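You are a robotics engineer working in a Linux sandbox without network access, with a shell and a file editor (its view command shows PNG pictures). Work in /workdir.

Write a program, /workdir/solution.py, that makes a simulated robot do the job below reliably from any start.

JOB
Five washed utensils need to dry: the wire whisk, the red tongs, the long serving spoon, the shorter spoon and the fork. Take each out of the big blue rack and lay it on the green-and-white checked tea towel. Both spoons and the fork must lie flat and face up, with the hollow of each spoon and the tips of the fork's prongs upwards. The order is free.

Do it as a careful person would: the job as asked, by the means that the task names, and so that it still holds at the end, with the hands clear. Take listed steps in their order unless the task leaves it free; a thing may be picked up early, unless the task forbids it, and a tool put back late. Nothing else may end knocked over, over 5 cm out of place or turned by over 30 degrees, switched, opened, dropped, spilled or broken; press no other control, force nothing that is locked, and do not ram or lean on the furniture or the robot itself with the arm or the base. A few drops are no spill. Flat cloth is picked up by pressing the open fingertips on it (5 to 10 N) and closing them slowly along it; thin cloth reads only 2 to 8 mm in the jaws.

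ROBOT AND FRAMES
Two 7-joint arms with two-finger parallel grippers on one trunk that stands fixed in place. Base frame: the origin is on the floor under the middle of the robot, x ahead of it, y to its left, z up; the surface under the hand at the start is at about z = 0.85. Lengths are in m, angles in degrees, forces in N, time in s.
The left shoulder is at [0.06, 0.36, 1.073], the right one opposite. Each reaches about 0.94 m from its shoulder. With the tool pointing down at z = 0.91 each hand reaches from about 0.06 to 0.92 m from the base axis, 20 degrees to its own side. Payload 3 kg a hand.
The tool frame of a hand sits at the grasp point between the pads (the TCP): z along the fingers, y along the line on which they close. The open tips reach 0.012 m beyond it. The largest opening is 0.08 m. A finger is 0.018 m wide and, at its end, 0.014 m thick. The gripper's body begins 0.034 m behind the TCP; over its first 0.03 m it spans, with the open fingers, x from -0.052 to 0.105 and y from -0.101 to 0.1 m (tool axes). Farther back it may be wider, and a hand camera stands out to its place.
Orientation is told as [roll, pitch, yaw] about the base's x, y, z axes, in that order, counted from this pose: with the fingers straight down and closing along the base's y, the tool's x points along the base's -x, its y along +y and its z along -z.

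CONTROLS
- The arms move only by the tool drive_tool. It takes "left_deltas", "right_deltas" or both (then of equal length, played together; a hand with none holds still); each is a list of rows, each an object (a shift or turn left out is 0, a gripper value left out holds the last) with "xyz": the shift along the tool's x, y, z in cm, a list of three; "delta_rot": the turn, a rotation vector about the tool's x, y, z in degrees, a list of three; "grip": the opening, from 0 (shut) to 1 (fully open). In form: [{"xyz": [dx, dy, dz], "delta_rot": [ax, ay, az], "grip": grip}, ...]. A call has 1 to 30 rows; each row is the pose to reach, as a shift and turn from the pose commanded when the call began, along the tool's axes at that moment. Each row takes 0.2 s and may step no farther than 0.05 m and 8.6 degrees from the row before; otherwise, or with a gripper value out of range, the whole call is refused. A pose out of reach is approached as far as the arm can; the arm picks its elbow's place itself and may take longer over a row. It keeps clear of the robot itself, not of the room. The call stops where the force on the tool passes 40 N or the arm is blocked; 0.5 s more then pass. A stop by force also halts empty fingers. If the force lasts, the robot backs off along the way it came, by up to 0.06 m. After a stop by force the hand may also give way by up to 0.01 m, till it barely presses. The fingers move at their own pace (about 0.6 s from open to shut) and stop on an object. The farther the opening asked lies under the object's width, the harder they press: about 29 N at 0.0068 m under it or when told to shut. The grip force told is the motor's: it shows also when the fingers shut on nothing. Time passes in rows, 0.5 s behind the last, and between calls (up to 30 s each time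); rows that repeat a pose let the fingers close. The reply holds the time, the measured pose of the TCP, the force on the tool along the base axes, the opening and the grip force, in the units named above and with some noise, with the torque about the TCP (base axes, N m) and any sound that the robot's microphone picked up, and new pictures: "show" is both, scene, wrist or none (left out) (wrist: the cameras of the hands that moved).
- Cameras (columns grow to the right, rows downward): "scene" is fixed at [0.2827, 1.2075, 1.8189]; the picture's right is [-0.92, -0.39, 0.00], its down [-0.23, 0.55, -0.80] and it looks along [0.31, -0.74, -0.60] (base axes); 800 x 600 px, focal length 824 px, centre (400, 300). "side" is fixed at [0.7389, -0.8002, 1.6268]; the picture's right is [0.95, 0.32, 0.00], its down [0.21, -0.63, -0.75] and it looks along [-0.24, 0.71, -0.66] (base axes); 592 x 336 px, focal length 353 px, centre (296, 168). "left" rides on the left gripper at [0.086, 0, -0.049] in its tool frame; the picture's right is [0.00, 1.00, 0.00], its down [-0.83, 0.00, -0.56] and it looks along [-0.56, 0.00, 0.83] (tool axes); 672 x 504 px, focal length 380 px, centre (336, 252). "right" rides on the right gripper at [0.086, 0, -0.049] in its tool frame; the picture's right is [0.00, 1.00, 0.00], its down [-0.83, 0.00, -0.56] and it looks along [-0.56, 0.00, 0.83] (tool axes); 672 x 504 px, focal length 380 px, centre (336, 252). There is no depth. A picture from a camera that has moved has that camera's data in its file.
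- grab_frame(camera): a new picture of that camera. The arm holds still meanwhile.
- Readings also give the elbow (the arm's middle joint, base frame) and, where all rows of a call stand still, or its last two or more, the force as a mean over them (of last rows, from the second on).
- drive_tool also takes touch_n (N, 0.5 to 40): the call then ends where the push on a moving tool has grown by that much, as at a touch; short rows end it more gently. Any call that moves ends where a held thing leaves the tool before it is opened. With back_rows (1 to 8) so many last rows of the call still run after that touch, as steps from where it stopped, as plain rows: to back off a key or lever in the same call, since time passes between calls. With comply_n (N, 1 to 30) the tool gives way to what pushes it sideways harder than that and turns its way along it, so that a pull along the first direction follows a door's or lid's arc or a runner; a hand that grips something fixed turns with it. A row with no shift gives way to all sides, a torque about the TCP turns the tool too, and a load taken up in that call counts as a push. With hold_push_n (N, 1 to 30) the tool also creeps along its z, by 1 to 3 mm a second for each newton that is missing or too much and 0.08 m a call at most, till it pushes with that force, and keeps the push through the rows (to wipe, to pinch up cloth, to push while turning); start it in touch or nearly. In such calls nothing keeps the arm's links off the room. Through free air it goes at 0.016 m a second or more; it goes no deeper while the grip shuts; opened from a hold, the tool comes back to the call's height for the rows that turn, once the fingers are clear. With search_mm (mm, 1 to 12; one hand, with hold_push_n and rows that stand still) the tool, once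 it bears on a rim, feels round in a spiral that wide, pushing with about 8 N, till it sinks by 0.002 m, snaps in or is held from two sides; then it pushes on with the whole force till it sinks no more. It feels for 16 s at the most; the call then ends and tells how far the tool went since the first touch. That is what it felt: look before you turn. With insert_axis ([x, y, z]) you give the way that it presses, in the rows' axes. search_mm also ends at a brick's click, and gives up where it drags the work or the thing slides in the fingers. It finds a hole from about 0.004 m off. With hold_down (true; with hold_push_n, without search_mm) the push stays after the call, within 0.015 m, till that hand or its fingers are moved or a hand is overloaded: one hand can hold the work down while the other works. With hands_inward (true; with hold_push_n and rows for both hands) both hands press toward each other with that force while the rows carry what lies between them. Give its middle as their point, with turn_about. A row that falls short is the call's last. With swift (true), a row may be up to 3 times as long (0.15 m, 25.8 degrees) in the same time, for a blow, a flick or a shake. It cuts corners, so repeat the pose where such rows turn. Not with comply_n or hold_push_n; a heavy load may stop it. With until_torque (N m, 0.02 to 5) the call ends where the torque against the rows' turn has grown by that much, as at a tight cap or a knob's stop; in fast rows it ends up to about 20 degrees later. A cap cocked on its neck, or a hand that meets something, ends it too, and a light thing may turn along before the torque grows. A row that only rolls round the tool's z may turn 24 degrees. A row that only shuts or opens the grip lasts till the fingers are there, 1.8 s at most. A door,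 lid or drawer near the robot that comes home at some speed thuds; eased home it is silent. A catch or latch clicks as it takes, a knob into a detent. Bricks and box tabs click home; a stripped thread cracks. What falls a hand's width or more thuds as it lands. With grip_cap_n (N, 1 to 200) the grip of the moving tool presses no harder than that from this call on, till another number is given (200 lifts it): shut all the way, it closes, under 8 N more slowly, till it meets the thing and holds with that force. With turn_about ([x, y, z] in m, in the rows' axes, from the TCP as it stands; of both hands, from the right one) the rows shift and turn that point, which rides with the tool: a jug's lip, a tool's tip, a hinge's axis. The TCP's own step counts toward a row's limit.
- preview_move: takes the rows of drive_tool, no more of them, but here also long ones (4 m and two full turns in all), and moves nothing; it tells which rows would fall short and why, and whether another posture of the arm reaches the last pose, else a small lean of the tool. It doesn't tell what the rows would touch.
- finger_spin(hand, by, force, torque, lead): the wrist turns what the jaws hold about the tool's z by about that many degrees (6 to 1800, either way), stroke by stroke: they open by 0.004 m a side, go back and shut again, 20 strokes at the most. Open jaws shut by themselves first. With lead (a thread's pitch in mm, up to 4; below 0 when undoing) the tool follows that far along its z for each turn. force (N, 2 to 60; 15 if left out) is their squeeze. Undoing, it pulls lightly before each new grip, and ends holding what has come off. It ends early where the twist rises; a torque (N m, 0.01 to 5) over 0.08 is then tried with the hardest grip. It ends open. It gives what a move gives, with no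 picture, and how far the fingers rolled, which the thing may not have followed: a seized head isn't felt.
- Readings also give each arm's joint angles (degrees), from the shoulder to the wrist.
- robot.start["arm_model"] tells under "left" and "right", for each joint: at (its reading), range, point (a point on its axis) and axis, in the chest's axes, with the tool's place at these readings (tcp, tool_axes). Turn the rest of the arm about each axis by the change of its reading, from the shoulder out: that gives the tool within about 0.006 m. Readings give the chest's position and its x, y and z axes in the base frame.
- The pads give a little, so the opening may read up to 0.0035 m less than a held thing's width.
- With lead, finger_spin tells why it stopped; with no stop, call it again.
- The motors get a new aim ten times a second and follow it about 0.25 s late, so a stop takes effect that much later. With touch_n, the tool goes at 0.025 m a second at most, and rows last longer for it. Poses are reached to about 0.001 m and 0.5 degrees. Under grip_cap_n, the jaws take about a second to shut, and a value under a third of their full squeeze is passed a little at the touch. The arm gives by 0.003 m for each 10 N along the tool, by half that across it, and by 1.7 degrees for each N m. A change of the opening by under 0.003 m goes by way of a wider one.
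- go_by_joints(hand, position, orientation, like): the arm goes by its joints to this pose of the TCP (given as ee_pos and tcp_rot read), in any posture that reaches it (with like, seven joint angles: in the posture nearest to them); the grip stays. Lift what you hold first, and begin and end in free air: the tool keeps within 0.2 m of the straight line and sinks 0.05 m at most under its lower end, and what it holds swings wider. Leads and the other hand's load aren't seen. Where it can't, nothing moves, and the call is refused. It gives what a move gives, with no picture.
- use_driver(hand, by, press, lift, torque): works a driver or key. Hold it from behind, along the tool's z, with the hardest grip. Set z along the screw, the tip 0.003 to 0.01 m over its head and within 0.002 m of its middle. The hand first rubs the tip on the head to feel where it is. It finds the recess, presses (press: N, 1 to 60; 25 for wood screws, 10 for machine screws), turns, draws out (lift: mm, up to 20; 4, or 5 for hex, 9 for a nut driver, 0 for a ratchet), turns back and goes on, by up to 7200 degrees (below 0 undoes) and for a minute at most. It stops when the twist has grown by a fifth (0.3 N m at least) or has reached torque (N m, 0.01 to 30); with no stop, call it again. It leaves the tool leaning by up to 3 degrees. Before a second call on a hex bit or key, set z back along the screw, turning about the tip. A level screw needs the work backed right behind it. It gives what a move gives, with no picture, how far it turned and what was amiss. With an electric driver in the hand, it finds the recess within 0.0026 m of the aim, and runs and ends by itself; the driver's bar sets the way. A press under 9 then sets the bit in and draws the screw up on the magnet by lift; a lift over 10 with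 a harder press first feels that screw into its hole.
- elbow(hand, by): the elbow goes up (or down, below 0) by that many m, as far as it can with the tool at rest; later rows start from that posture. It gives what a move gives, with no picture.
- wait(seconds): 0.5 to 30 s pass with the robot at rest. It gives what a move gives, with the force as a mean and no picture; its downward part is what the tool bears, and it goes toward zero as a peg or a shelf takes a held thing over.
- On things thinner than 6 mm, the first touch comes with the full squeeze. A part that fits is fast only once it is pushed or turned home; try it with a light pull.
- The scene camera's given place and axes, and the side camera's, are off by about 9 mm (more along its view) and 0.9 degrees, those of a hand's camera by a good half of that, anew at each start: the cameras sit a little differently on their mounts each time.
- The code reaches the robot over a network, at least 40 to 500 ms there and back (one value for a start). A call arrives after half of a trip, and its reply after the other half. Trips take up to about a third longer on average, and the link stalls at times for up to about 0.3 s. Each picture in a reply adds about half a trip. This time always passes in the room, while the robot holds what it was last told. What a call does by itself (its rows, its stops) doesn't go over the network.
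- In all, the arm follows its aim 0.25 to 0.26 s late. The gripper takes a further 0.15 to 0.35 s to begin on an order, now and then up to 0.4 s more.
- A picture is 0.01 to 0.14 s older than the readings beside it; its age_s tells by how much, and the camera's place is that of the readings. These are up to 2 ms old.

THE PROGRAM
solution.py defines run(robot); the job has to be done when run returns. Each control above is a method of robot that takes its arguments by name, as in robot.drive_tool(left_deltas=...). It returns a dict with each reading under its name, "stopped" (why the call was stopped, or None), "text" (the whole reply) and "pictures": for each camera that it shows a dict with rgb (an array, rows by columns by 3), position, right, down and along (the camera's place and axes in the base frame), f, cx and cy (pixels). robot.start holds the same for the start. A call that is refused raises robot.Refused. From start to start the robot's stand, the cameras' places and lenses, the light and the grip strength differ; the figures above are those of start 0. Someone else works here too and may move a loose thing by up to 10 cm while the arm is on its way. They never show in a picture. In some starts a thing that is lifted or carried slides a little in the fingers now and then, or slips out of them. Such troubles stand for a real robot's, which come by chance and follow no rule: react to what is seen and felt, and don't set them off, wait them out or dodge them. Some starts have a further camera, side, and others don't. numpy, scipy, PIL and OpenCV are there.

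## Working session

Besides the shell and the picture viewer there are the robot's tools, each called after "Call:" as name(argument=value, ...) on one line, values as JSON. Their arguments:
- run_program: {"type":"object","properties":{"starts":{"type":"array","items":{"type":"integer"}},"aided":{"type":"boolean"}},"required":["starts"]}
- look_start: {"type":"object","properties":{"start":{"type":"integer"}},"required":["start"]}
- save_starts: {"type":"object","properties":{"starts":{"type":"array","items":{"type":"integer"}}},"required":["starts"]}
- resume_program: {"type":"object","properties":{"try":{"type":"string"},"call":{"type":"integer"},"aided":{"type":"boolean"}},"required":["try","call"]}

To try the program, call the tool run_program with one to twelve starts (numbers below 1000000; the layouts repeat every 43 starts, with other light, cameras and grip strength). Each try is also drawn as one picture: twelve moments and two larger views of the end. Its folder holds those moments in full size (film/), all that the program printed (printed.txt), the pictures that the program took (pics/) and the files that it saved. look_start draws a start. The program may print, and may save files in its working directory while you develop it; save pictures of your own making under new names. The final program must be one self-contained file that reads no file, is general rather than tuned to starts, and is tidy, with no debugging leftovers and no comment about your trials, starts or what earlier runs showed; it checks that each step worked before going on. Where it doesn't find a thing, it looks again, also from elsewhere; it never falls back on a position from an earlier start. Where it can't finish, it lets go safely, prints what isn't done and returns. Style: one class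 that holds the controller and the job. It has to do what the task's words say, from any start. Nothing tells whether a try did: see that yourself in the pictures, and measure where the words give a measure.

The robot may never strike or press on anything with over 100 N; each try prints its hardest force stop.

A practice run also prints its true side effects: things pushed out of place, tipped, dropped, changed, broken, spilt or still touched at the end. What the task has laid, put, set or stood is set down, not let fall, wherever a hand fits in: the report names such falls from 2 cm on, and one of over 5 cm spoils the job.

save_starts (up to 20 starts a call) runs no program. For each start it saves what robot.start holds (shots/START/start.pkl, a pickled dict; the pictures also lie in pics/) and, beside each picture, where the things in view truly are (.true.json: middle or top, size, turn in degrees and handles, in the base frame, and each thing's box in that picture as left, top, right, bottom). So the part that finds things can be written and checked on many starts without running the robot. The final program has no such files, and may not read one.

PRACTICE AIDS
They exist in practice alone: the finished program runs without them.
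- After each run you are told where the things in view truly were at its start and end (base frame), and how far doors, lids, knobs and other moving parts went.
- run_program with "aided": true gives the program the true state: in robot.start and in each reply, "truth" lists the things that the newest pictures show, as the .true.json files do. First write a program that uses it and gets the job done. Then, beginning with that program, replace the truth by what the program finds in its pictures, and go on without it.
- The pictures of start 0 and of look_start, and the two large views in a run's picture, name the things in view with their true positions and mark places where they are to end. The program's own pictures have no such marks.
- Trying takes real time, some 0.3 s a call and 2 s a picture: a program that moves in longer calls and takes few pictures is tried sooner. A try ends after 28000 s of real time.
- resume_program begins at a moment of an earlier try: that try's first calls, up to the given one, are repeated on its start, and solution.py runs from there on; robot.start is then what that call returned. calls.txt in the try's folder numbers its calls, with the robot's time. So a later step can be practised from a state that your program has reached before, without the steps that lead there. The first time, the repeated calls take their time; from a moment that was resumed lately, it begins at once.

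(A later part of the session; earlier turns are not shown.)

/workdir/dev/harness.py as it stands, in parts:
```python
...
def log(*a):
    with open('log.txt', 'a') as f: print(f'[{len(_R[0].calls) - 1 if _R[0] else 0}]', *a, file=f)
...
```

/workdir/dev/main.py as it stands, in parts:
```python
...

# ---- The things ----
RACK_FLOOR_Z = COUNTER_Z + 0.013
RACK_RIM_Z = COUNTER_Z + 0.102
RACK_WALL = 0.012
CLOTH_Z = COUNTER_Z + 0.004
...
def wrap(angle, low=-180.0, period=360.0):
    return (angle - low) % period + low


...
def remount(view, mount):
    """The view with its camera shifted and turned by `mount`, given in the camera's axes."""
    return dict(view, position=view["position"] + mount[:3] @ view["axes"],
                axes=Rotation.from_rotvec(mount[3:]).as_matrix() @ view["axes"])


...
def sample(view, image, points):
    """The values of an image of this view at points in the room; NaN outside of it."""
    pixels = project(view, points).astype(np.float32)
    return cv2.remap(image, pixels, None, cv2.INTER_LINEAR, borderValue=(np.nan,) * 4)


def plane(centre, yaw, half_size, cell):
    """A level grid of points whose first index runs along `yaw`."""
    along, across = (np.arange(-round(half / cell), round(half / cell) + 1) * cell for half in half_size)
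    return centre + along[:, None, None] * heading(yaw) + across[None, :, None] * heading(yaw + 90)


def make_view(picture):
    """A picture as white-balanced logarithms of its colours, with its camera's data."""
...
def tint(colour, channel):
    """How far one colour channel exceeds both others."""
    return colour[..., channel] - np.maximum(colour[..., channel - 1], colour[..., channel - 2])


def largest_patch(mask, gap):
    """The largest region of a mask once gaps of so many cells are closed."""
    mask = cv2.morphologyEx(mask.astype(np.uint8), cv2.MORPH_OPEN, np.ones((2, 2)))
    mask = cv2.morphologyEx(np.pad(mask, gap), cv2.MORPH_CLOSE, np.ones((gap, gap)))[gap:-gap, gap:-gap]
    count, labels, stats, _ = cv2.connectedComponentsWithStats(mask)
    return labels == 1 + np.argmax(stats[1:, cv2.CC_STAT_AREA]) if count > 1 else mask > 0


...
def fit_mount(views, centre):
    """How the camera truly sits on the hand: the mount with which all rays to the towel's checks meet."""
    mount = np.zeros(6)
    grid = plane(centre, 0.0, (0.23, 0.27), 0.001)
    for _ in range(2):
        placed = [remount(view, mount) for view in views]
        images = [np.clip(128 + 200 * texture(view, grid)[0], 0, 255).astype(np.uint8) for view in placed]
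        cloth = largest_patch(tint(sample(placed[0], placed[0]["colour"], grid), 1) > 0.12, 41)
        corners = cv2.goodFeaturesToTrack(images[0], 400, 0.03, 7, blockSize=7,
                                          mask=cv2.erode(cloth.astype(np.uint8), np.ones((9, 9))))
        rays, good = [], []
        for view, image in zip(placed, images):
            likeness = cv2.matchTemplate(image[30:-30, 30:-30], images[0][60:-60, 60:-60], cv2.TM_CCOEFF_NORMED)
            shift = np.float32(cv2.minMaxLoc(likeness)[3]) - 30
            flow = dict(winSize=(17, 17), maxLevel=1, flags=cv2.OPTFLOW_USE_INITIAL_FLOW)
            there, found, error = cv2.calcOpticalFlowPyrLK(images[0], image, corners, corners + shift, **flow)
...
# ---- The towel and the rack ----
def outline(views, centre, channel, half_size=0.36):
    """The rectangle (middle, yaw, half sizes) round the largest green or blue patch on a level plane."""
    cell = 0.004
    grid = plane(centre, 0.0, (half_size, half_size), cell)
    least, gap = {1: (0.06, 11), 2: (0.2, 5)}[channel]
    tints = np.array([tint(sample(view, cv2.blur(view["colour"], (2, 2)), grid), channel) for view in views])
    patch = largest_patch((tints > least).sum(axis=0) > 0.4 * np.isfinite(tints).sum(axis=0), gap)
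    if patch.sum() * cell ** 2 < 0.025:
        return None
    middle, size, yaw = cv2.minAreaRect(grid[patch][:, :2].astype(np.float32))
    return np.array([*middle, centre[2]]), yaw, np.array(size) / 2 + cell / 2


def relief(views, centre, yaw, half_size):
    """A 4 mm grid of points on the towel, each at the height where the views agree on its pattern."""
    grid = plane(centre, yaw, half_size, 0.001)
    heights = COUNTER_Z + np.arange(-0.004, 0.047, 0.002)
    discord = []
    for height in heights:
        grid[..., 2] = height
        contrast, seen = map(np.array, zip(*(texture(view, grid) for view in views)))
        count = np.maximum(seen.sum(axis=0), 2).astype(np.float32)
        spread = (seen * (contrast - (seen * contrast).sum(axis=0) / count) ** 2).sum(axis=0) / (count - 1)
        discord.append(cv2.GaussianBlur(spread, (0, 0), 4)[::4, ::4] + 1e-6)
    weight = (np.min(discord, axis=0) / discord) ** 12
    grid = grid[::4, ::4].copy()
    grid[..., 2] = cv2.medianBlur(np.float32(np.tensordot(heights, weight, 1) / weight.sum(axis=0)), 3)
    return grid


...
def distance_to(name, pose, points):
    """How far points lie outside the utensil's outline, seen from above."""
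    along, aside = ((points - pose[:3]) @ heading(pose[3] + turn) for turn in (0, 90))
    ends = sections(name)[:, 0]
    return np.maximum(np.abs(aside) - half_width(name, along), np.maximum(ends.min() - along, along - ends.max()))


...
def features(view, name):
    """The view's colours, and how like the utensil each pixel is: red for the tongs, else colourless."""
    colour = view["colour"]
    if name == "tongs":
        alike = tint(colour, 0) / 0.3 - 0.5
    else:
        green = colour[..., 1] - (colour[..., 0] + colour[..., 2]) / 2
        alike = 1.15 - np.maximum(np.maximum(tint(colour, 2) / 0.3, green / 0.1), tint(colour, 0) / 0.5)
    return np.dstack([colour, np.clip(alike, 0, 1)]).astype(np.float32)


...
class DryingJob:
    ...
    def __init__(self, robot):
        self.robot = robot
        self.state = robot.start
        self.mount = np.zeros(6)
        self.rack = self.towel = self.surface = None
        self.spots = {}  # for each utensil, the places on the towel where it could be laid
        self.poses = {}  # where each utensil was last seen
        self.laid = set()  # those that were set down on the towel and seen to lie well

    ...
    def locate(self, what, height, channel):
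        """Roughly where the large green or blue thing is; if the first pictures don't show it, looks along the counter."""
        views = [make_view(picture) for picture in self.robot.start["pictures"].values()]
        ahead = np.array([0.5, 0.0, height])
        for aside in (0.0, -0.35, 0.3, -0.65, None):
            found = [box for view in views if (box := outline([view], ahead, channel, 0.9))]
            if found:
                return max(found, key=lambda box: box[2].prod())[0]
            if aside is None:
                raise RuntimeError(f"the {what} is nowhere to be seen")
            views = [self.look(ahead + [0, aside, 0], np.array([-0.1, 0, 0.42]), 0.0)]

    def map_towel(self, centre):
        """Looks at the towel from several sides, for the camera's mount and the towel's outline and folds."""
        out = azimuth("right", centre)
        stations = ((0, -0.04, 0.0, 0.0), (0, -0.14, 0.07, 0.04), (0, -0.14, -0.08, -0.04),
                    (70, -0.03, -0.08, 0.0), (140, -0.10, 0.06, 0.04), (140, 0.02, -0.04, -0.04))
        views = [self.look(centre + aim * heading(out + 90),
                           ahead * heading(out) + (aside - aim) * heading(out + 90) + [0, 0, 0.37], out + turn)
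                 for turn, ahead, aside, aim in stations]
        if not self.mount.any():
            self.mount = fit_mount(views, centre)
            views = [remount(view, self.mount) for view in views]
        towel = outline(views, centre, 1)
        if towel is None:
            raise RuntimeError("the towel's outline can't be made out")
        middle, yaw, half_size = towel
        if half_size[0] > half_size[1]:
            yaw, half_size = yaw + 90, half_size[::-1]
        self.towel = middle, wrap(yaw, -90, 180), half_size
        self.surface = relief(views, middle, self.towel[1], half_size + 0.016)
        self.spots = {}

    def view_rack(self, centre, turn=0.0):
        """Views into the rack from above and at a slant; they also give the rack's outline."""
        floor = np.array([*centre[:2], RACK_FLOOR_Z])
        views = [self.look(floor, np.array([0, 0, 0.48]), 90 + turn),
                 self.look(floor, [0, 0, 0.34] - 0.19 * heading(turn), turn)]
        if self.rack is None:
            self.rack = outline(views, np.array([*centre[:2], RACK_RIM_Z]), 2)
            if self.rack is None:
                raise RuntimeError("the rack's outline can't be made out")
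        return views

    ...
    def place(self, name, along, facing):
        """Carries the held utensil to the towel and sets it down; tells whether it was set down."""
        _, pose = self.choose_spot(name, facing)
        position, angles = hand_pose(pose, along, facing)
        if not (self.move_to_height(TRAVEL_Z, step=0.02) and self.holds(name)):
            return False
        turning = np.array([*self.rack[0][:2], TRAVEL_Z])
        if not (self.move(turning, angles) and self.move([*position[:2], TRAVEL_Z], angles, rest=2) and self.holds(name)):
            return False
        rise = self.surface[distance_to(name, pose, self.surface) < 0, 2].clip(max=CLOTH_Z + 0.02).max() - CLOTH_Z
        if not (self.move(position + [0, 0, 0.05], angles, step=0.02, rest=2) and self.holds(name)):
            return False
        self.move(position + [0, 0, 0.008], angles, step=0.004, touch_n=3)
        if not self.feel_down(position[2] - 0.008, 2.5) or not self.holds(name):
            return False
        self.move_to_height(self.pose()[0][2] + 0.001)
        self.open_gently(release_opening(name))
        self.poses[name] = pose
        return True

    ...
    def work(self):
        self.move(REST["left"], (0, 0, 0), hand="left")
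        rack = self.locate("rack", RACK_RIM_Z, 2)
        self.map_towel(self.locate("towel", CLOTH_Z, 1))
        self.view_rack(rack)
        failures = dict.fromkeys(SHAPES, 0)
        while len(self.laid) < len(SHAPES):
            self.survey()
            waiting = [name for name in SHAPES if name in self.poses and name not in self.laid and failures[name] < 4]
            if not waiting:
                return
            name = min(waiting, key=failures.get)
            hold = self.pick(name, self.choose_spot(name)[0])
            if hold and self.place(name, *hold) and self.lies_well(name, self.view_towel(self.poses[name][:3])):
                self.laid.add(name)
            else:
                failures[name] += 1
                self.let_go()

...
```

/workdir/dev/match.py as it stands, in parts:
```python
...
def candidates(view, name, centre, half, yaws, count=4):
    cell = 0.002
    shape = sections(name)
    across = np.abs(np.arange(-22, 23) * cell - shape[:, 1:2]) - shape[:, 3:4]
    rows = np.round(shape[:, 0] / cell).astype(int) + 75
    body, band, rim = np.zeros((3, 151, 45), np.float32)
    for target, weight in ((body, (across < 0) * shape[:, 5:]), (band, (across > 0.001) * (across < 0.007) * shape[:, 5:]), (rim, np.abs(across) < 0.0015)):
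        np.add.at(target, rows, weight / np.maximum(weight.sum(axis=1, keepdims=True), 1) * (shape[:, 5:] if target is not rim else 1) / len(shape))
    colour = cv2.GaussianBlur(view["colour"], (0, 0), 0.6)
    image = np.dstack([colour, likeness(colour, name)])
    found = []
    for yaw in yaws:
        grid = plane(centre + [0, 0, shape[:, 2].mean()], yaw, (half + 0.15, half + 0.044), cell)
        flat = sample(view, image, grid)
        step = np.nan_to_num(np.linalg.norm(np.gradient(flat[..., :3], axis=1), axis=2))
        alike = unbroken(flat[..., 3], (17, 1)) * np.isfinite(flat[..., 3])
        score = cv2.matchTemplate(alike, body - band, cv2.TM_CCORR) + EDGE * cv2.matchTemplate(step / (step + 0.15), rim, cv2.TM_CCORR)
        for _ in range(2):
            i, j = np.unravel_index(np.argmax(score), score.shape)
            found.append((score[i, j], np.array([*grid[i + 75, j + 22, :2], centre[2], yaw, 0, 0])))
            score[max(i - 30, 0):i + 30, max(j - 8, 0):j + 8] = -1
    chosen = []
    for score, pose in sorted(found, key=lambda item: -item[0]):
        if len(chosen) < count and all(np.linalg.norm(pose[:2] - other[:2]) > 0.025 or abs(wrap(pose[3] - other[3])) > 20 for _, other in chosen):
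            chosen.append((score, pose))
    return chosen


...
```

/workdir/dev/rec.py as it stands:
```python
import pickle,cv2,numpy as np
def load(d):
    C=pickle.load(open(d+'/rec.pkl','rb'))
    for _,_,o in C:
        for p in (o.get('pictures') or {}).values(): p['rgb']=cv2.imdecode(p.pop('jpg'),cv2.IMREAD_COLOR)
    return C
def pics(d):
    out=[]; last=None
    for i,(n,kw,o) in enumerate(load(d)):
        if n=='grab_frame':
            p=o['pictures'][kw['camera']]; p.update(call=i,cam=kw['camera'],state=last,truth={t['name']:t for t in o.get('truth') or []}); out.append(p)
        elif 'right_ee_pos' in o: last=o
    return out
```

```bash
            if t['name'] in SHAPES or 'towel' in t['name'] or 'rack' in t['name']:
                o = s.truth.get(t['name'])
                if o and (np.abs(np.subtract(o['centre'], t['centre'])).max() > 0.004 or abs(wrap(o['yaw'] - t['yaw'])) > 3 or abs(o['tilt'] - t['tilt']) > 4):
                    log('  TRUTH', t['name'], o['centre'], o['yaw'], '->', t['centre'], t['yaw'], 'tilt', t['tilt'])
                s.truth[t['name']] = t
    def __getattr__(s, name):
        def call(**kw):
            out = getattr(s._r, name)(**kw); s.calls.append((name, kw, out)); s.see(out)
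            if out.get('stopped'): log('  STOP', out['stopped'][:50], out['right_ee_pos'], out['right_ft_force'], out['right_gripper_width'])
            return out
        return call
def _wrap(owner, name):
    fn = getattr(owner, name) if owner else globals()[name]
    def inner(*a, **k):
        t = _time.process_time(); out = fn(*a, **k)
        extra = ''
        if owner: extra = f'z={a[0].pose()[0][2]:.4f} w={a[0].opening():.4f}'
        if name == 'map_towel': extra = _short(a[0].towel) + _short(a[0].mount * 1000)
        if name == 'survey': extra = _short(a[0].rack)
        log(name, _short([x for x in a if isinstance(x, (str, int, float))]), '->', _short(out), extra, f'{_time.process_time() - t:.1f}s')
        _R[0].notes.append((len(_R[0].calls), name, {k: v for k, v in vars(a[0]).items() if k in ('mount', 'rack', 'towel')} if owner else {}, dict(a[0].poses) if owner else {}))
        return out
    setattr(owner, name, inner) if owner else globals().__setitem__(name, inner)
for _n in 'map_towel survey choose_spot still_there pick place lies_well let_go feel_down turn_over pull_clear check_towel'.split():
    if hasattr(DryingJob, _n): _wrap(DryingJob, _n)
_wrap(None, 'search')
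_refine = refine
def refine(views, name, pose, spread, *a, **k):
    out = _refine(views, name, pose, spread, *a, **k)
    import sys
    if sys._getframe(1).f_code.co_name in ('still_there', 'lies_well'): log('  fit', name, _short(out))
    return out
_run = run
def run(robot):
    rec = _R[0] = _Rec(robot); t0 = _time.process_time()
    try: _run(rec)
    except Exception: log(_tb.format_exc()); raise
    finally:
        log('END', 'clock', [o['clock'] for _, _, o in rec.calls if 'clock' in o][-1], 'cpu', round(_time.process_time() - t0), {n: rec.truth[n]['tilt'] for n in SHAPES if n in rec.truth})
        for _, _, out in rec.calls:
            for p in (out.get('pictures') or {}).values():
                p['jpg'] = cv2.imencode('.jpg', p['rgb'], [cv2.IMWRITE_JPEG_QUALITY, 98, cv2.IMWRITE_JPEG_SAMPLING_FACTOR, cv2.IMWRITE_JPEG_SAMPLING_FACTOR_444])[1]; del p['rgb']
        _pk.dump(rec.calls, open('rec.pkl', 'wb')); _pk.dump(rec.notes, open('notes.pkl', 'wb'))
EOF
cat > dev/build.sh <<'EOF'
#!/bin/sh
cd /workdir
if [ "$1" = final ]; then cp dev/main.py solution.py; else cat dev/main.py dev/harness.py $1 > solution.py; fi
EOF
chmod +x dev/build.sh; python3 --version; df -h /workdir | tail -1; du -sh runs
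cat > dev/t6.py <<'EOF'
import sys,time,pickle; sys.path.insert(0,'dev')
from rec import *; from main import *
np.set_printoptions(precision=4,suppress=True,linewidth=200)
class R: start={}
for s in (0,1,2,26,30):
    S=pickle.load(open(f'shots/{s}/start.pkl','rb')); R.start=S; j=DryingJob(R); print(s,j.locate('rack',RACK_RIM_Z,2),j.locate('towel',CLOTH_Z,1))
d=sys.argv[1]; P=pics(d); m=np.load(d+'/mount.npy'); V=[remount(make_view(p),m) for p in P]
T=P[6]['truth']; rk=np.array([*T['blue cup rack']['centre'][:2],RACK_RIM_Z]); tw=np.array([*P[0]['truth']['checked tea towel']['centre'][:2],CLOTH_Z])
it=iter(V[:6]); j.look=lambda *a: next(it); j.mount=m; t=time.time(); j.map_towel(tw+[0.01,0.01,0]); print(tw,j.towel,time.time()-t)
j.rack=outline([V[6],V[8]],rk,2); print(rk,j.rack); j.rack=(rk,0.0,np.array([.25,.25]))
floor = np.array([*j.rack[0][:2], RACK_FLOOR_Z]), j.rack[1], j.rack[2] - RACK_WALL
t=time.time(); j.poses=search([V[6],V[8]],list(SHAPES),floor,(0.008, 0.002, 0.001, 2, 0.5, 0),{}); print(j.poses,time.time()-t)
im=cv2.resize(cv2.applyColorMap(np.clip((j.surface[...,2]-0.845)/0.04*255,0,255).astype(np.uint8),cv2.COLORMAP_TURBO),None,fx=10,fy=10,interpolation=cv2.INTER_NEAREST)
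for n in SHAPES:
    t=time.time(); f,p=j.choose_spot(n); g=j.choose_grasp(n,f); A=np.array([heading(j.towel[1]),heading(j.towel[1]+90)])
    print(n,f,A@(p[:3]-j.towel[0]),g,round(time.time()-t,1)); j.poses[n]=p; j.laid.add(n)
    for q in (skin(n,p)-j.surface[0,0])@A.T*2500+5: cv2.circle(im,(int(q[1]),int(q[0])),2,(255,255,255),-1)
cv2.imwrite('dev/v.png',im)
EOF
python3 dev/t6.py runs/008_start3
```

```text
Python 3.13.15
/dev/vda        252G  2.3G   79G   3% /
557M	runs
0 [ 0.526 -0.26   0.952] [0.513  0.1906 0.854 ]
1 [ 0.51  -0.438  0.952] [0.4964 0.0135 0.854 ]
2 [ 0.514 -0.472  0.952] [0.4818 0.0675 0.854 ]
26 [ 0.424 -0.508  0.952] [0.4331 0.0353 0.854 ]
30 [ 0.492 -0.4    0.952] [0.4689 0.1519 0.854 ]
[0.524 0.2   0.854] (array([0.5308, 0.2113, 0.854 ]), 7.9434685707092285, array([0.1346, 0.19  ])) 1.0647194385528564
[ 0.54  -0.3    0.952] (array([ 0.544, -0.296,  0.952]), 90.0, array([0.25, 0.25]))
{'tongs': array([  0.6106,  -0.2748,   0.8641, 269.9294,   0.1434,   0.    ]), 'serving spoon': array([  0.5399,  -0.2796,   0.8633, 269.7918,  -0.5025,   0.    ]), 'spoon': array([  0.4701,  -0.2791,   0.8629, 269.8991,  -0.3546,   0.    ]), 'fork': array([  0.3996,  -0.2788,   0.8644, 269.8816,  -0.2489,   0.    ]), 'whisk': array([  0.6791,  -0.2766,   0.8648, 270.0312,  -1.4373,   0.    ])} 14.177611827850342
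tongs -1 [0.   0.01] (array([ 0.6107, -0.2328,  0.878 ]), array([269.9294,  15.    ,   0.    ]), np.float64(0.05966906474820144), -0.041999999999999996, -1) 3.0
serving spoon 1 [-0.    -0.094] (array([ 0.5399, -0.2696,  0.878 ]), array([449.7918,  15.    ,   0.    ]), np.float64(0.03530769230769231), -0.01, 1) 0.6
spoon 1 [-0.03   0.134] (array([ 0.4701, -0.2741,  0.878 ]), array([449.8991,  15.    ,   0.    ]), np.float64(0.031266666666666665), -0.005, 1) 0.5
fork 1 [-0.015  0.094] (array([ 0.4076, -0.2668,  0.878 ]), array([449.8816,  15.    ,   0.    ]), np.float64(0.04668800000000001), -0.012, 1) 0.3
whisk -1 [-0.03  -0.146] (array([ 0.671 , -0.2246,  0.878 ]), array([270.0312,  15.    ,   0.    ]), np.float64(0.06074545454545455), -0.052, -1) 0.2
```

View /workdir/dev/v.png

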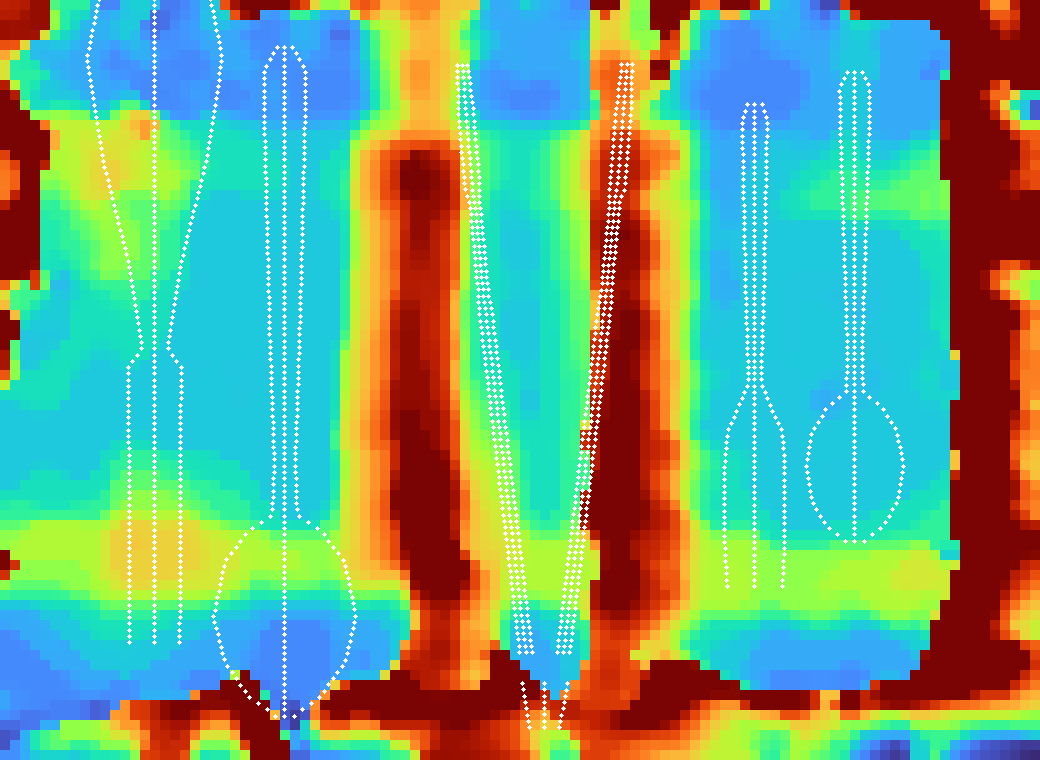

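```bash
cd /workdir; python3 - <<'EOF'
s=open('dev/main.py').read()
s=s.replace("cv2.MORPH_OPEN, np.ones((2, 2)))","cv2.MORPH_OPEN, np.ones((3, 3)))")
s=s.replace('''    cell = 0.004
    grid = plane(centre, 0.0, (half_size, half_size), cell)
    least, gap = {1: (0.06, 11), 2: (0.2, 5)}[channel]
    tints = np.array([tint(sample(view, cv2.blur(view["colour"], (2, 2)), grid), channel) for view in views])
    patch = largest_patch((tints > least).sum(axis=0) > 0.4 * np.isfinite(tints).sum(axis=0), gap)
''','''    cell = 0.002
    grid = plane(centre, 0.0, (half_size, half_size), cell)
    least, gap = {1: (0.06, 23), 2: (0.2, 9)}[channel]
    tints = np.array([tint(sample(view, cv2.blur(view["colour"], (3, 3)), grid), channel) for view in views])
    patch = largest_patch((tints > least).sum(axis=0) > 0.6 * np.isfinite(tints).sum(axis=0), gap)
''')
s=s.replace("self.towel[1], half_size + 0.016)","self.towel[1], half_size + [0.052, 0.028])")
open('dev/main.py','w').write(s)
EOF
python3 dev/t6.py runs/008_start26 | cut -c1-200 | grep -v "^{"; cp dev/v.png dev/v2.png;  python3 dev/t6.py runs/008_start3 | cut -c1-200 | tail -8 | grep -v "^{"; python3 -c "
import cv2,numpy as np
a=cv2.imread('/workdir/dev/v.png');b=cv2.imread('/workdir/dev/v2.png');cv2.imwrite('/workdir/dev/v.png',np.hstack([cv2.resize(x,(750,650)) for x in (a,b)]))"
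```

```text
0 [ 0.523 -0.266  0.952] [0.5121 0.185  0.854 ]
1 [ 0.508 -0.445  0.952] [0.4882 0.0085 0.854 ]
2 [ 0.509 -0.472  0.952] [0.4755 0.0723 0.854 ]
26 [ 0.42   -0.5097  0.952 ] [0.4268 0.0436 0.854 ]
30 [ 0.486 -0.402  0.952] [0.4721 0.1529 0.854 ]
[0.424 0.    0.854] (array([0.4234, 0.0057, 0.854 ]), 7.853309631347656, array([0.1268, 0.186 ])) 1.228823184967041
[ 0.44  -0.5    0.952] (array([ 0.436, -0.5  ,  0.952]), 90.0, array([0.245, 0.243]))
tongs 1 [0.015 0.006] (array([ 0.5112, -0.4457,  0.878 ]), array([450.3528,  15.    ,   0.    ]), np.float64(0.06251798561151078), -0.03, 1) 3.4
serving spoon 1 [-0.     0.106] (array([ 0.4409, -0.4703,  0.878 ]), array([450.0977,  15.    ,   0.    ]), np.float64(0.03530769230769231), -0.01, 1) 0.8
spoon 1 [-0.015  0.15 ] (array([ 0.3716, -0.4748,  0.878 ]), array([450.3581,  15.    ,   0.    ]), np.float64(0.031266666666666665), -0.005, 1) 0.5
fork -1 [-0.015 -0.086] (array([ 0.3095, -0.4678,  0.878 ]), array([270.1486,  15.    ,   0.    ]), np.float64(0.04668800000000001), -0.012, -1) 0.3
whisk -1 [ 0.015 -0.134] (array([ 0.5706, -0.4247,  0.878 ]), array([270.6257,  15.    ,   0.    ]), np.float64(0.06074545454545455), -0.052, -1) 0.2
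[0.524 0.2   0.854] (array([0.5148, 0.2072, 0.854 ]), 6.054191589355469, array([0.1319, 0.1886])) 1.209512710571289
[ 0.54  -0.3    0.952] (array([ 0.539, -0.299,  0.952]), 90.0, array([0.25 , 0.248]))
tongs 1 [0.015  0.0034] (array([ 0.6107, -0.2448,  0.878 ]), array([449.9294,  15.    ,   0.    ]), np.float64(0.06251798561151078), -0.03, 1) 3.1
serving spoon -1 [0.     0.0994] (array([ 0.5399, -0.2696,  0.878 ]), array([269.7918,  15.    ,   0.    ]), np.float64(0.03530769230769231), -0.01, -1) 0.7
spoon 1 [-0.03    0.1434] (array([ 0.4701, -0.2741,  0.878 ]), array([449.8991,  15.    ,   0.    ]), np.float64(0.031266666666666665), -0.005, 1) 0.5
fork -1 [-0.015  -0.0886] (array([ 0.4076, -0.2668,  0.878 ]), array([269.8816,  15.    ,   0.    ]), np.float64(0.04668800000000001), -0.012, -1) 0.3
whisk -1 [ 0.     -0.1406] (array([ 0.671 , -0.2246,  0.878 ]), array([270.0312,  15.    ,   0.    ]), np.float64(0.06074545454545455), -0.052, -1) 0.2
```

View /workdir/dev/v.png

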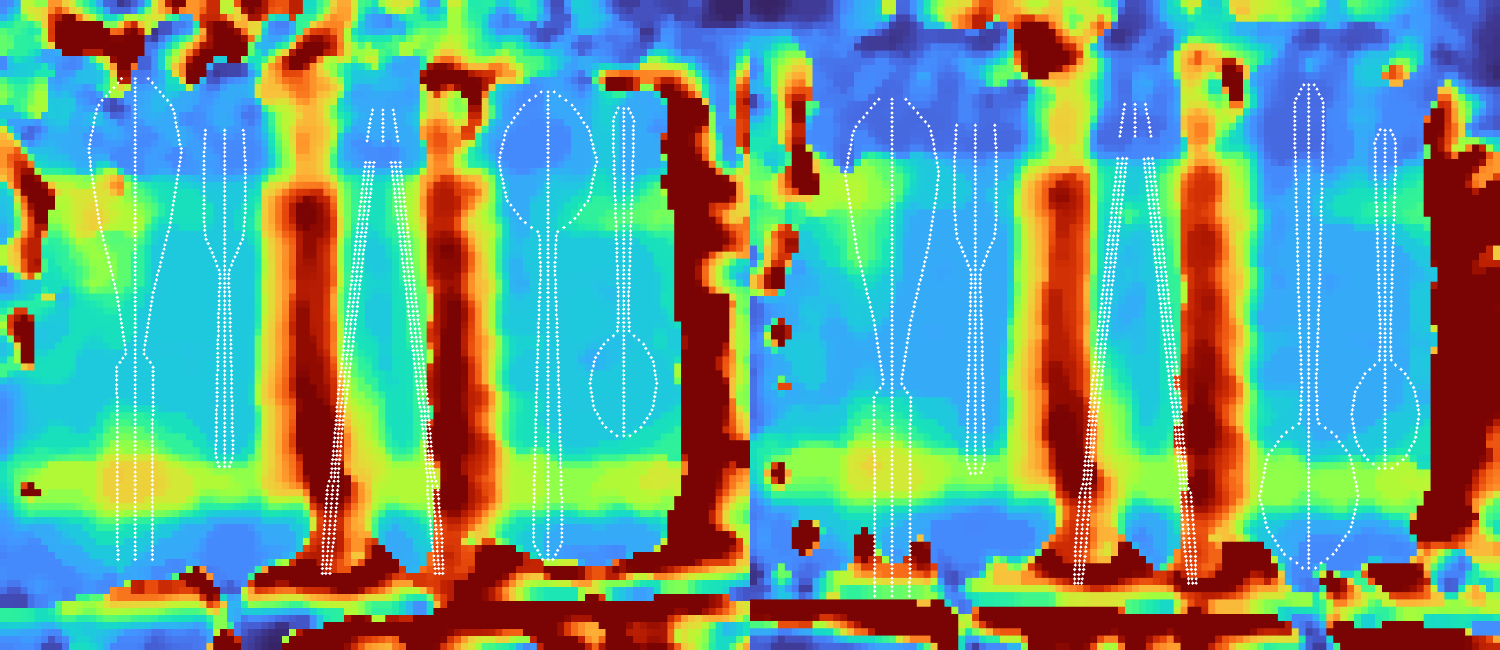

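```bash
cd /workdir; python3 - <<'EOF'
s=open('dev/main.py').read()
a=s.index('        count = np.maximum(seen.sum'); b=s.index('    grid = grid[::4, ::4].copy()')
s=s[:a]+'''        count, contrast = seen.sum(axis=0, dtype=np.float32), seen * contrast
        energy = (contrast ** 2).sum(axis=0)
        shared, whole = (cv2.GaussianBlur(image, (0, 0), 4)[::4, ::4]
                         for image in (contrast.sum(axis=0) ** 2 - energy, (count - 1) * energy))
        discord.append(1 - shared / (whole + 0.02) + height - heights[0])
    weight = (np.min(discord, axis=0) / discord) ** 12
'''+s[b:]
open('dev/main.py','w').write(s)
EOF
cat > dev/t9.py <<'EOF'
import sys,time,pickle; sys.path.insert(0,'dev')
from rec import *; from main import *
out=[]
for d in ('runs/008_start3','runs/008_start26'):
    P=pics(d); m=np.load(d+'/mount.npy'); V=[remount(make_view(p),m) for p in P]
    T=P[6]['truth']; rk=np.array([*T['blue cup rack']['centre'][:2],RACK_RIM_Z]); tw=np.array([*P[0]['truth']['checked tea towel']['centre'][:2],CLOTH_Z])
    S=relief(V[:6],tw,6.5,np.array([0.2,0.24])); G=cv2.resize(S,(481,401))
    hc=cv2.applyColorMap(np.clip((G[...,2]-0.845)/0.04*255,0,255).astype(np.uint8),cv2.COLORMAP_TURBO)
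    C=np.nanmedian([sample(v,v['colour'],G) for v in V[:6]],0); o=np.clip(np.nan_to_num(np.exp(C)-12),0,255).astype(np.uint8)[:,:,::-1].copy()
    o[200,::4]=o[::4,240]=(0,0,255)
    g=plane(rk,0,(0.3,0.3),0.0015); t=np.dstack([np.clip(np.nan_to_num(tint(sample(v,v['colour'],g),2))*600,0,255) for v in (V[6],V[8],V[6])]).astype(np.uint8)
    cv2.rectangle(t,(33,33),(367,367),(0,255,255),1)
    out.append(np.hstack([o,hc,t]))
cv2.imwrite('dev/v.png',np.vstack(out))
EOF
python3 dev/t9.py 2>&1 | grep -v -i -e warn -e nanmed
```

```text
(no output)
```

View /workdir/dev/v.png

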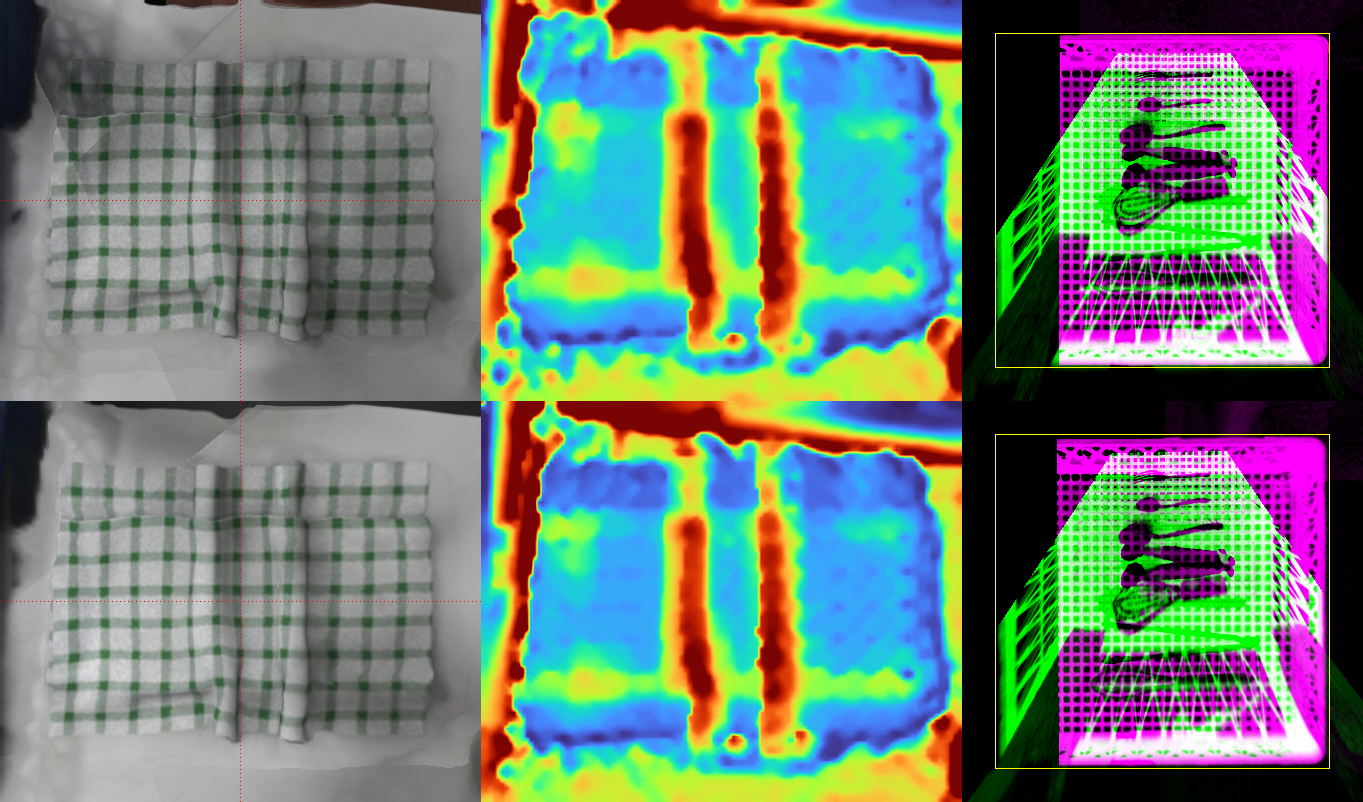

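```bash
cd /workdir; python3 - <<'EOF'
s=open('dev/main.py').read()
a=s.index('def outline('); b=s.index('def relief(')
s=s[:a]+'''def outline(views, grid, channel):
    """The rectangle (middle, yaw, half sizes) round the largest green or blue patch on a 2 mm grid, or None."""
    least, gap = {GREEN: (0.05, 23), BLUE: (0.16, 9)}[channel]
    tints = np.array([tint(sample(view, cv2.blur(view["colour"], (3, 3)), grid), channel) for view in views])
    patch = grid[largest_patch((tints > least).sum(axis=0) > 0.5 * np.isfinite(tints).sum(axis=0), gap)]
    if len(patch) * 0.002 ** 2 < 0.025:
        return None
    middle, size, yaw = cv2.minAreaRect(patch[:, :2].astype(np.float32))
    if size[0] > size[1]:
        size, yaw = size[::-1], yaw + 90
    return np.array([*middle, np.median(patch[:, 2])]), wrap(yaw, -90, 180), np.array(size) / 2 + 0.001


'''+s[b:]
s=s.replace("outline([view], ahead, channel, 0.9)","outline([view], plane(ahead, 0, (0.5, 0.9), 0.002), channel)")
a=s.index('        towel = outline(views, centre, 1)'); b=s.index('        self.spots = {}\n\n    def view_rack')
s=s[:a]+'''        self.towel = outline(views, plane(centre, 0, (0.33, 0.33), 0.002), GREEN)
        if self.towel is None:
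            raise RuntimeError("the towel's outline can't be made out")
        self.surface = relief(views, *self.towel[:2], self.towel[2] + [0.052, 0.028])
        middle, yaw, half_size = outline(views, cv2.resize(self.surface, None, fx=2, fy=2), GREEN) or self.towel
        self.towel = np.array([*middle[:2], CLOTH_Z]), yaw, half_size
'''+s[b:]
s=s.replace("outline(views, np.array([*centre[:2], RACK_RIM_Z]), 2)","outline(views, plane(np.array([*centre[:2], RACK_RIM_Z]), 0, (0.36, 0.36), 0.002), BLUE)")
s=s.replace('RACK_RIM_Z, 2)','RACK_RIM_Z, BLUE)').replace('CLOTH_Z, 1)','CLOTH_Z, GREEN)')
s=s.replace('# ---- The things ----\n','# ---- The things ----\nRED, GREEN, BLUE = range(3)\n')
s=s.replace('tint(colour, 0)','tint(colour, RED)').replace('tint(colour, 2)','tint(colour, BLUE)').replace('grid), 1) > 0.12','grid), GREEN) > 0.12')
s=s.replace("        rise = self.surface[distance_to(name, pose, self.surface) < 0, 2].clip(max=CLOTH_Z + 0.02).max() - CLOTH_Z\n","")
open('dev/main.py','w').write(s)
s=open('dev/t6.py').read().replace("outline([V[6],V[8]],rk,2)","outline([V[6],V[8]],plane(rk,0,(.36,.36),.002),2)").replace("for s in (0,1,2,26,30)","for s in (0,)")
open('dev/t6.py','w').write(s)
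EOF
for s in 26 3; do python3 dev/t6.py runs/008_start$s | cut -c1-130 | grep -v "^{" | sed 's/(array(\[ 0.[0-9]* *, -0.[0-9]* *,  0.878.*//'; done; dev/build.sh
```

```text
0 [ 0.524 -0.266  0.952] [0.5114 0.1854 0.854 ]
[0.424 0.    0.854] (array([0.4207, 0.0063, 0.854 ]), 6.686903953552246, array([0.135, 0.187])) 1.2813401222229004
[ 0.44  -0.5    0.952] (array([ 0.437, -0.5  ,  0.952]), 0.0, array([0.244, 0.245]))
tongs -1 [0.    0.013] 
serving spoon 1 [0.    0.153] 
spoon -1 [-0.03   0.109] 
fork -1 [-0.015 -0.087] 
whisk -1 [-0.    -0.135] 
0 [ 0.524 -0.266  0.952] [0.5114 0.1854 0.854 ]
[0.524 0.2   0.854] (array([0.5197, 0.2053, 0.854 ]), 6.686137676239014, array([0.1351, 0.1891])) 1.3512966632843018
[ 0.54  -0.3    0.952] (array([ 0.54 , -0.3  ,  0.952]), 0.0, array([0.249, 0.251]))
tongs -1 [0.     0.0149] 
serving spoon 1 [0.     0.1029] 
spoon 1 [-0.03    0.1429] 
fork -1 [-0.015  -0.0851] 
whisk -1 [ 0.     -0.1371] 
```

Call:
run_program(starts=[3,4], aided=true)

```text
start 3: the program crashed; ended at 4 s after 1 calls; force stops 0; side effects: none; picture: runs/009_start3/film.png
truly, at the start (base frame, m): whisk middle [0.68, -0.28, 0.89], turned -90.0 degrees; checked tea towel middle [0.524, 0.2, 0.858]; tongs middle [0.625, -0.275, 0.878], turned -90.0 degrees; serving spoon middle [0.54, -0.28, 0.874], turned -90.0 degrees; spoon middle [0.47, -0.28, 0.872], turned -90.0 degrees; fork middle [0.4, -0.28, 0.874], turned -90.0 degrees; blue cup rack middle [0.54, -0.3, 0.901], turned -90.0 degrees; tumbler middle [0.84, 0.25, 0.896], turned -90.0 degrees; espresso cup middle [0.83, 0.1, 0.878], turned -110.0 degrees; mug middle [0.88, 0.402, 0.897], turned -90.0 degrees; wine glass middle [0.89, -0.01, 0.952], turned -90.0 degrees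; milk pan middle [0.68, 0.64, 0.899], turned 90.0 degrees; middle bench drawer middle [0.468, 0.21, 0.713], slid to 0.0 (shut 0.0, open 0.4)
truly, at the end (base frame, m): whisk middle [0.68, -0.28, 0.89], turned -90.0 degrees; checked tea towel middle [0.524, 0.2, 0.858]; tongs middle [0.625, -0.275, 0.878], turned -90.0 degrees; serving spoon middle [0.54, -0.28, 0.874], turned -90.0 degrees; spoon middle [0.47, -0.28, 0.872], turned -90.0 degrees; fork middle [0.4, -0.28, 0.874], turned -90.0 degrees; blue cup rack middle [0.54, -0.3, 0.901], turned -90.0 degrees
truly, parts that move: middle bench drawer slides from 0 (shut) to 400 (open) mm: 0 at the start, 0 to 0 on the way, 0 at the end
Traceback (most recent call last):
  File "solution.py", line 820, in run
    try: _run(rec)
         ~~~~^^^^^
  File "solution.py", line 765, in run
    DryingJob(robot).run()
    ~~~~~~~~~~~~~~~~~~~~^^
  File "solution.py", line 755, in run
    self.work()
    ~~~~~~~~~^^
  File "solution.py", line 735, in work
    self.move(REST["left"], (0, 0, 0), hand="left")
    ~~~~~~~~~^^^^^^^^^^^^^^^^^^^^^^^^^^^^^^^^^^^^^^
  File "solution.py", line 479, in move
    self.state = self.robot.drive_tool(**{hand + "_deltas": rows}, **options)
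                 ~~~~~~~~~~~~~~~~~~~~~^^^^^^^^^^^^^^^^^^^^^^^^^^^^^^^^^^^^^^^
  File "solution.py", line 792, in call
    out = getattr(s._r, name)(**kw); s.calls.append((name, kw, out)); s.see(out)
                                                                      ~~~~~^^^^^
  File "solution.py", line 787, in see
    if o and (np.abs(np.subtract(o['centre'], t['centre'])).max() > 0.004 or abs(wrap(o['yaw'] - t['yaw'])) > 3 or abs(o['tilt'] - t['tilt']) > 4):
                                                                                      ~^^^^^^^
KeyError: 'yaw'

start 4: the program crashed; ended at 4 s after 1 calls; force stops 0; side effects: none; picture: runs/009_start4/film.png
truly, at the start (base frame, m): whisk middle [0.63, -0.48, 0.89], turned -90.0 degrees; checked tea towel middle [0.474, 0.0, 0.858]; tongs middle [0.575, -0.475, 0.878], turned -90.0 degrees; serving spoon middle [0.49, -0.48, 0.874], turned -90.0 degrees; spoon middle [0.42, -0.48, 0.872], turned -90.0 degrees; fork middle [0.35, -0.48, 0.874], turned -90.0 degrees; tumbler middle [0.79, 0.05, 0.896], turned -90.0 degrees; blue cup rack middle [0.49, -0.5, 0.901], turned -90.0 degrees; mug middle [0.83, 0.202, 0.897], turned -90.0 degrees; espresso cup middle [0.78, -0.1, 0.878], turned -110.0 degrees; milk pan middle [0.63, 0.44, 0.899], turned 90.0 degrees; wine glass middle [0.84, -0.21, 0.952], turned -90.0 degrees; red sink plug middle [0.96, 0.07, 0.866], turned -90.0 degrees
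truly, at the end (base frame, m): whisk middle [0.63, -0.48, 0.89], turned -90.0 degrees; checked tea towel middle [0.474, 0.0, 0.858]; tongs middle [0.575, -0.475, 0.878], turned -90.0 degrees; serving spoon middle [0.49, -0.48, 0.874], turned -90.0 degrees; spoon middle [0.42, -0.48, 0.872], turned -90.0 degrees; fork middle [0.35, -0.48, 0.874], turned -90.0 degrees; blue cup rack middle [0.49, -0.5, 0.901], turned -90.0 degrees; tea-stained mug middle [0.562, 0.56, 0.897], turned 85.0 degrees
Traceback (most recent call last):
  File "solution.py", line 820, in run
    try: _run(rec)
         ~~~~^^^^^
  File "solution.py", line 765, in run
    DryingJob(robot).run()
    ~~~~~~~~~~~~~~~~~~~~^^
  File "solution.py", line 755, in run
    self.work()
    ~~~~~~~~~^^
  File "solution.py", line 735, in work
    self.move(REST["left"], (0, 0, 0), hand="left")
    ~~~~~~~~~^^^^^^^^^^^^^^^^^^^^^^^^^^^^^^^^^^^^^^
  File "solution.py", line 479, in move
    self.state = self.robot.drive_tool(**{hand + "_deltas": rows}, **options)
                 ~~~~~~~~~~~~~~~~~~~~~^^^^^^^^^^^^^^^^^^^^^^^^^^^^^^^^^^^^^^^
  File "solution.py", line 792, in call
    out = getattr(s._r, name)(**kw); s.calls.append((name, kw, out)); s.see(out)
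                                                                      ~~~~~^^^^^
  File "solution.py", line 787, in see
    if o and (np.abs(np.subtract(o['centre'], t['centre'])).max() > 0.004 or abs(wrap(o['yaw'] - t['yaw'])) > 3 or abs(o['tilt'] - t['tilt']) > 4):
                                                                                      ~^^^^^^^
KeyError: 'yaw'
```

```bash
cd /workdir; sed -i "s/o\['yaw'\]/o.get('yaw',0)/g; s/t\['yaw'\]/t.get('yaw',0)/g; s/o\['tilt'\]/o.get('tilt',0)/g; s/t\['tilt'\]/t.get('tilt',0)/g" dev/harness.py; dev/build.sh; wc -l dev/main.py
```

```text
765 dev/main.py
```

Call:
run_program(starts=[3,4], aided=true)

```text
start 3: the program ran to its end; ended at 822 s after 312 calls; force stops 0; side effects: none; picture: runs/010_start3/film.png
truly, at the start (base frame, m): whisk middle [0.68, -0.28, 0.89], turned -90.0 degrees; checked tea towel middle [0.524, 0.2, 0.858]; tongs middle [0.625, -0.275, 0.878], turned -90.0 degrees; serving spoon middle [0.54, -0.28, 0.874], turned -90.0 degrees; spoon middle [0.47, -0.28, 0.872], turned -90.0 degrees; fork middle [0.4, -0.28, 0.874], turned -90.0 degrees; blue cup rack middle [0.54, -0.3, 0.901], turned -90.0 degrees; tumbler middle [0.84, 0.25, 0.896], turned -90.0 degrees; espresso cup middle [0.83, 0.1, 0.878], turned -110.0 degrees; mug middle [0.88, 0.402, 0.897], turned -90.0 degrees; wine glass middle [0.89, -0.01, 0.952], turned -90.0 degrees; milk pan middle [0.68, 0.64, 0.899], turned 90.0 degrees; middle bench drawer middle [0.468, 0.21, 0.713], slid to 0.0 (shut 0.0, open 0.4)
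truly, at the end (base frame, m): whisk middle [0.671, -0.28, 0.89], turned -82.0 degrees; checked tea towel middle [0.524, 0.201, 0.857]; tongs middle [0.636, -0.274, 0.878], turned -95.0 degrees; serving spoon middle [0.504, 0.301, 0.862], turned -173.0 degrees; spoon middle [0.476, 0.346, 0.861], turned 6.0 degrees; fork middle [0.514, 0.119, 0.863], turned -174.0 degrees; blue cup rack middle [0.54, -0.3, 0.901], turned -90.0 degrees
truly, parts that move: middle bench drawer slides from 0 (shut) to 400 (open) mm: 0 at the start, 0 to 0 on the way, 0 at the end; right bench drawer slides from 0 (shut) to 400 (open) mm: 0 at the start, 0 to 0 on the way, 0 at the end
Not laid on the towel: tongs, whisk

start 4: the program ran to its end; ended at 548 s after 245 calls; force stops 0; side effects: none; picture: runs/010_start4/film.png
truly, at the start (base frame, m): whisk middle [0.63, -0.48, 0.89], turned -90.0 degrees; checked tea towel middle [0.474, 0.0, 0.858]; tongs middle [0.575, -0.475, 0.878], turned -90.0 degrees; serving spoon middle [0.49, -0.48, 0.874], turned -90.0 degrees; spoon middle [0.42, -0.48, 0.872], turned -90.0 degrees; fork middle [0.35, -0.48, 0.874], turned -90.0 degrees; tumbler middle [0.79, 0.05, 0.896], turned -90.0 degrees; blue cup rack middle [0.49, -0.5, 0.901], turned -90.0 degrees; mug middle [0.83, 0.202, 0.897], turned -90.0 degrees; espresso cup middle [0.78, -0.1, 0.878], turned -110.0 degrees; milk pan middle [0.63, 0.44, 0.899], turned 90.0 degrees; wine glass middle [0.84, -0.21, 0.952], turned -90.0 degrees; red sink plug middle [0.96, 0.07, 0.866], turned -90.0 degrees
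truly, at the end (base frame, m): whisk middle [0.663, -0.521, 0.89], turned -88.0 degrees; checked tea towel middle [0.472, 0.004, 0.856]; tongs middle [0.467, 0.006, 0.867], turned -173.0 degrees; serving spoon middle [0.49, -0.48, 0.874], turned -90.0 degrees; spoon middle [0.445, -0.086, 0.86], turned -174.0 degrees; fork middle [0.43, 0.103, 0.862], turned 6.0 degrees; blue cup rack middle [0.49, -0.5, 0.901], turned -90.0 degrees; tea-stained mug middle [0.562, 0.56, 0.897], turned 85.0 degrees
truly, parts that move: middle bench drawer slides from 0 (shut) to 400 (open) mm: 0 at the start, 0 to 0 on the way, 0 at the end; spray bottle trigger turns from 0 (shut) to 20 (open) degrees: -0 at the start, -0 to -0 on the way, -0 at the end
Not laid on the towel: serving spoon, whisk
```

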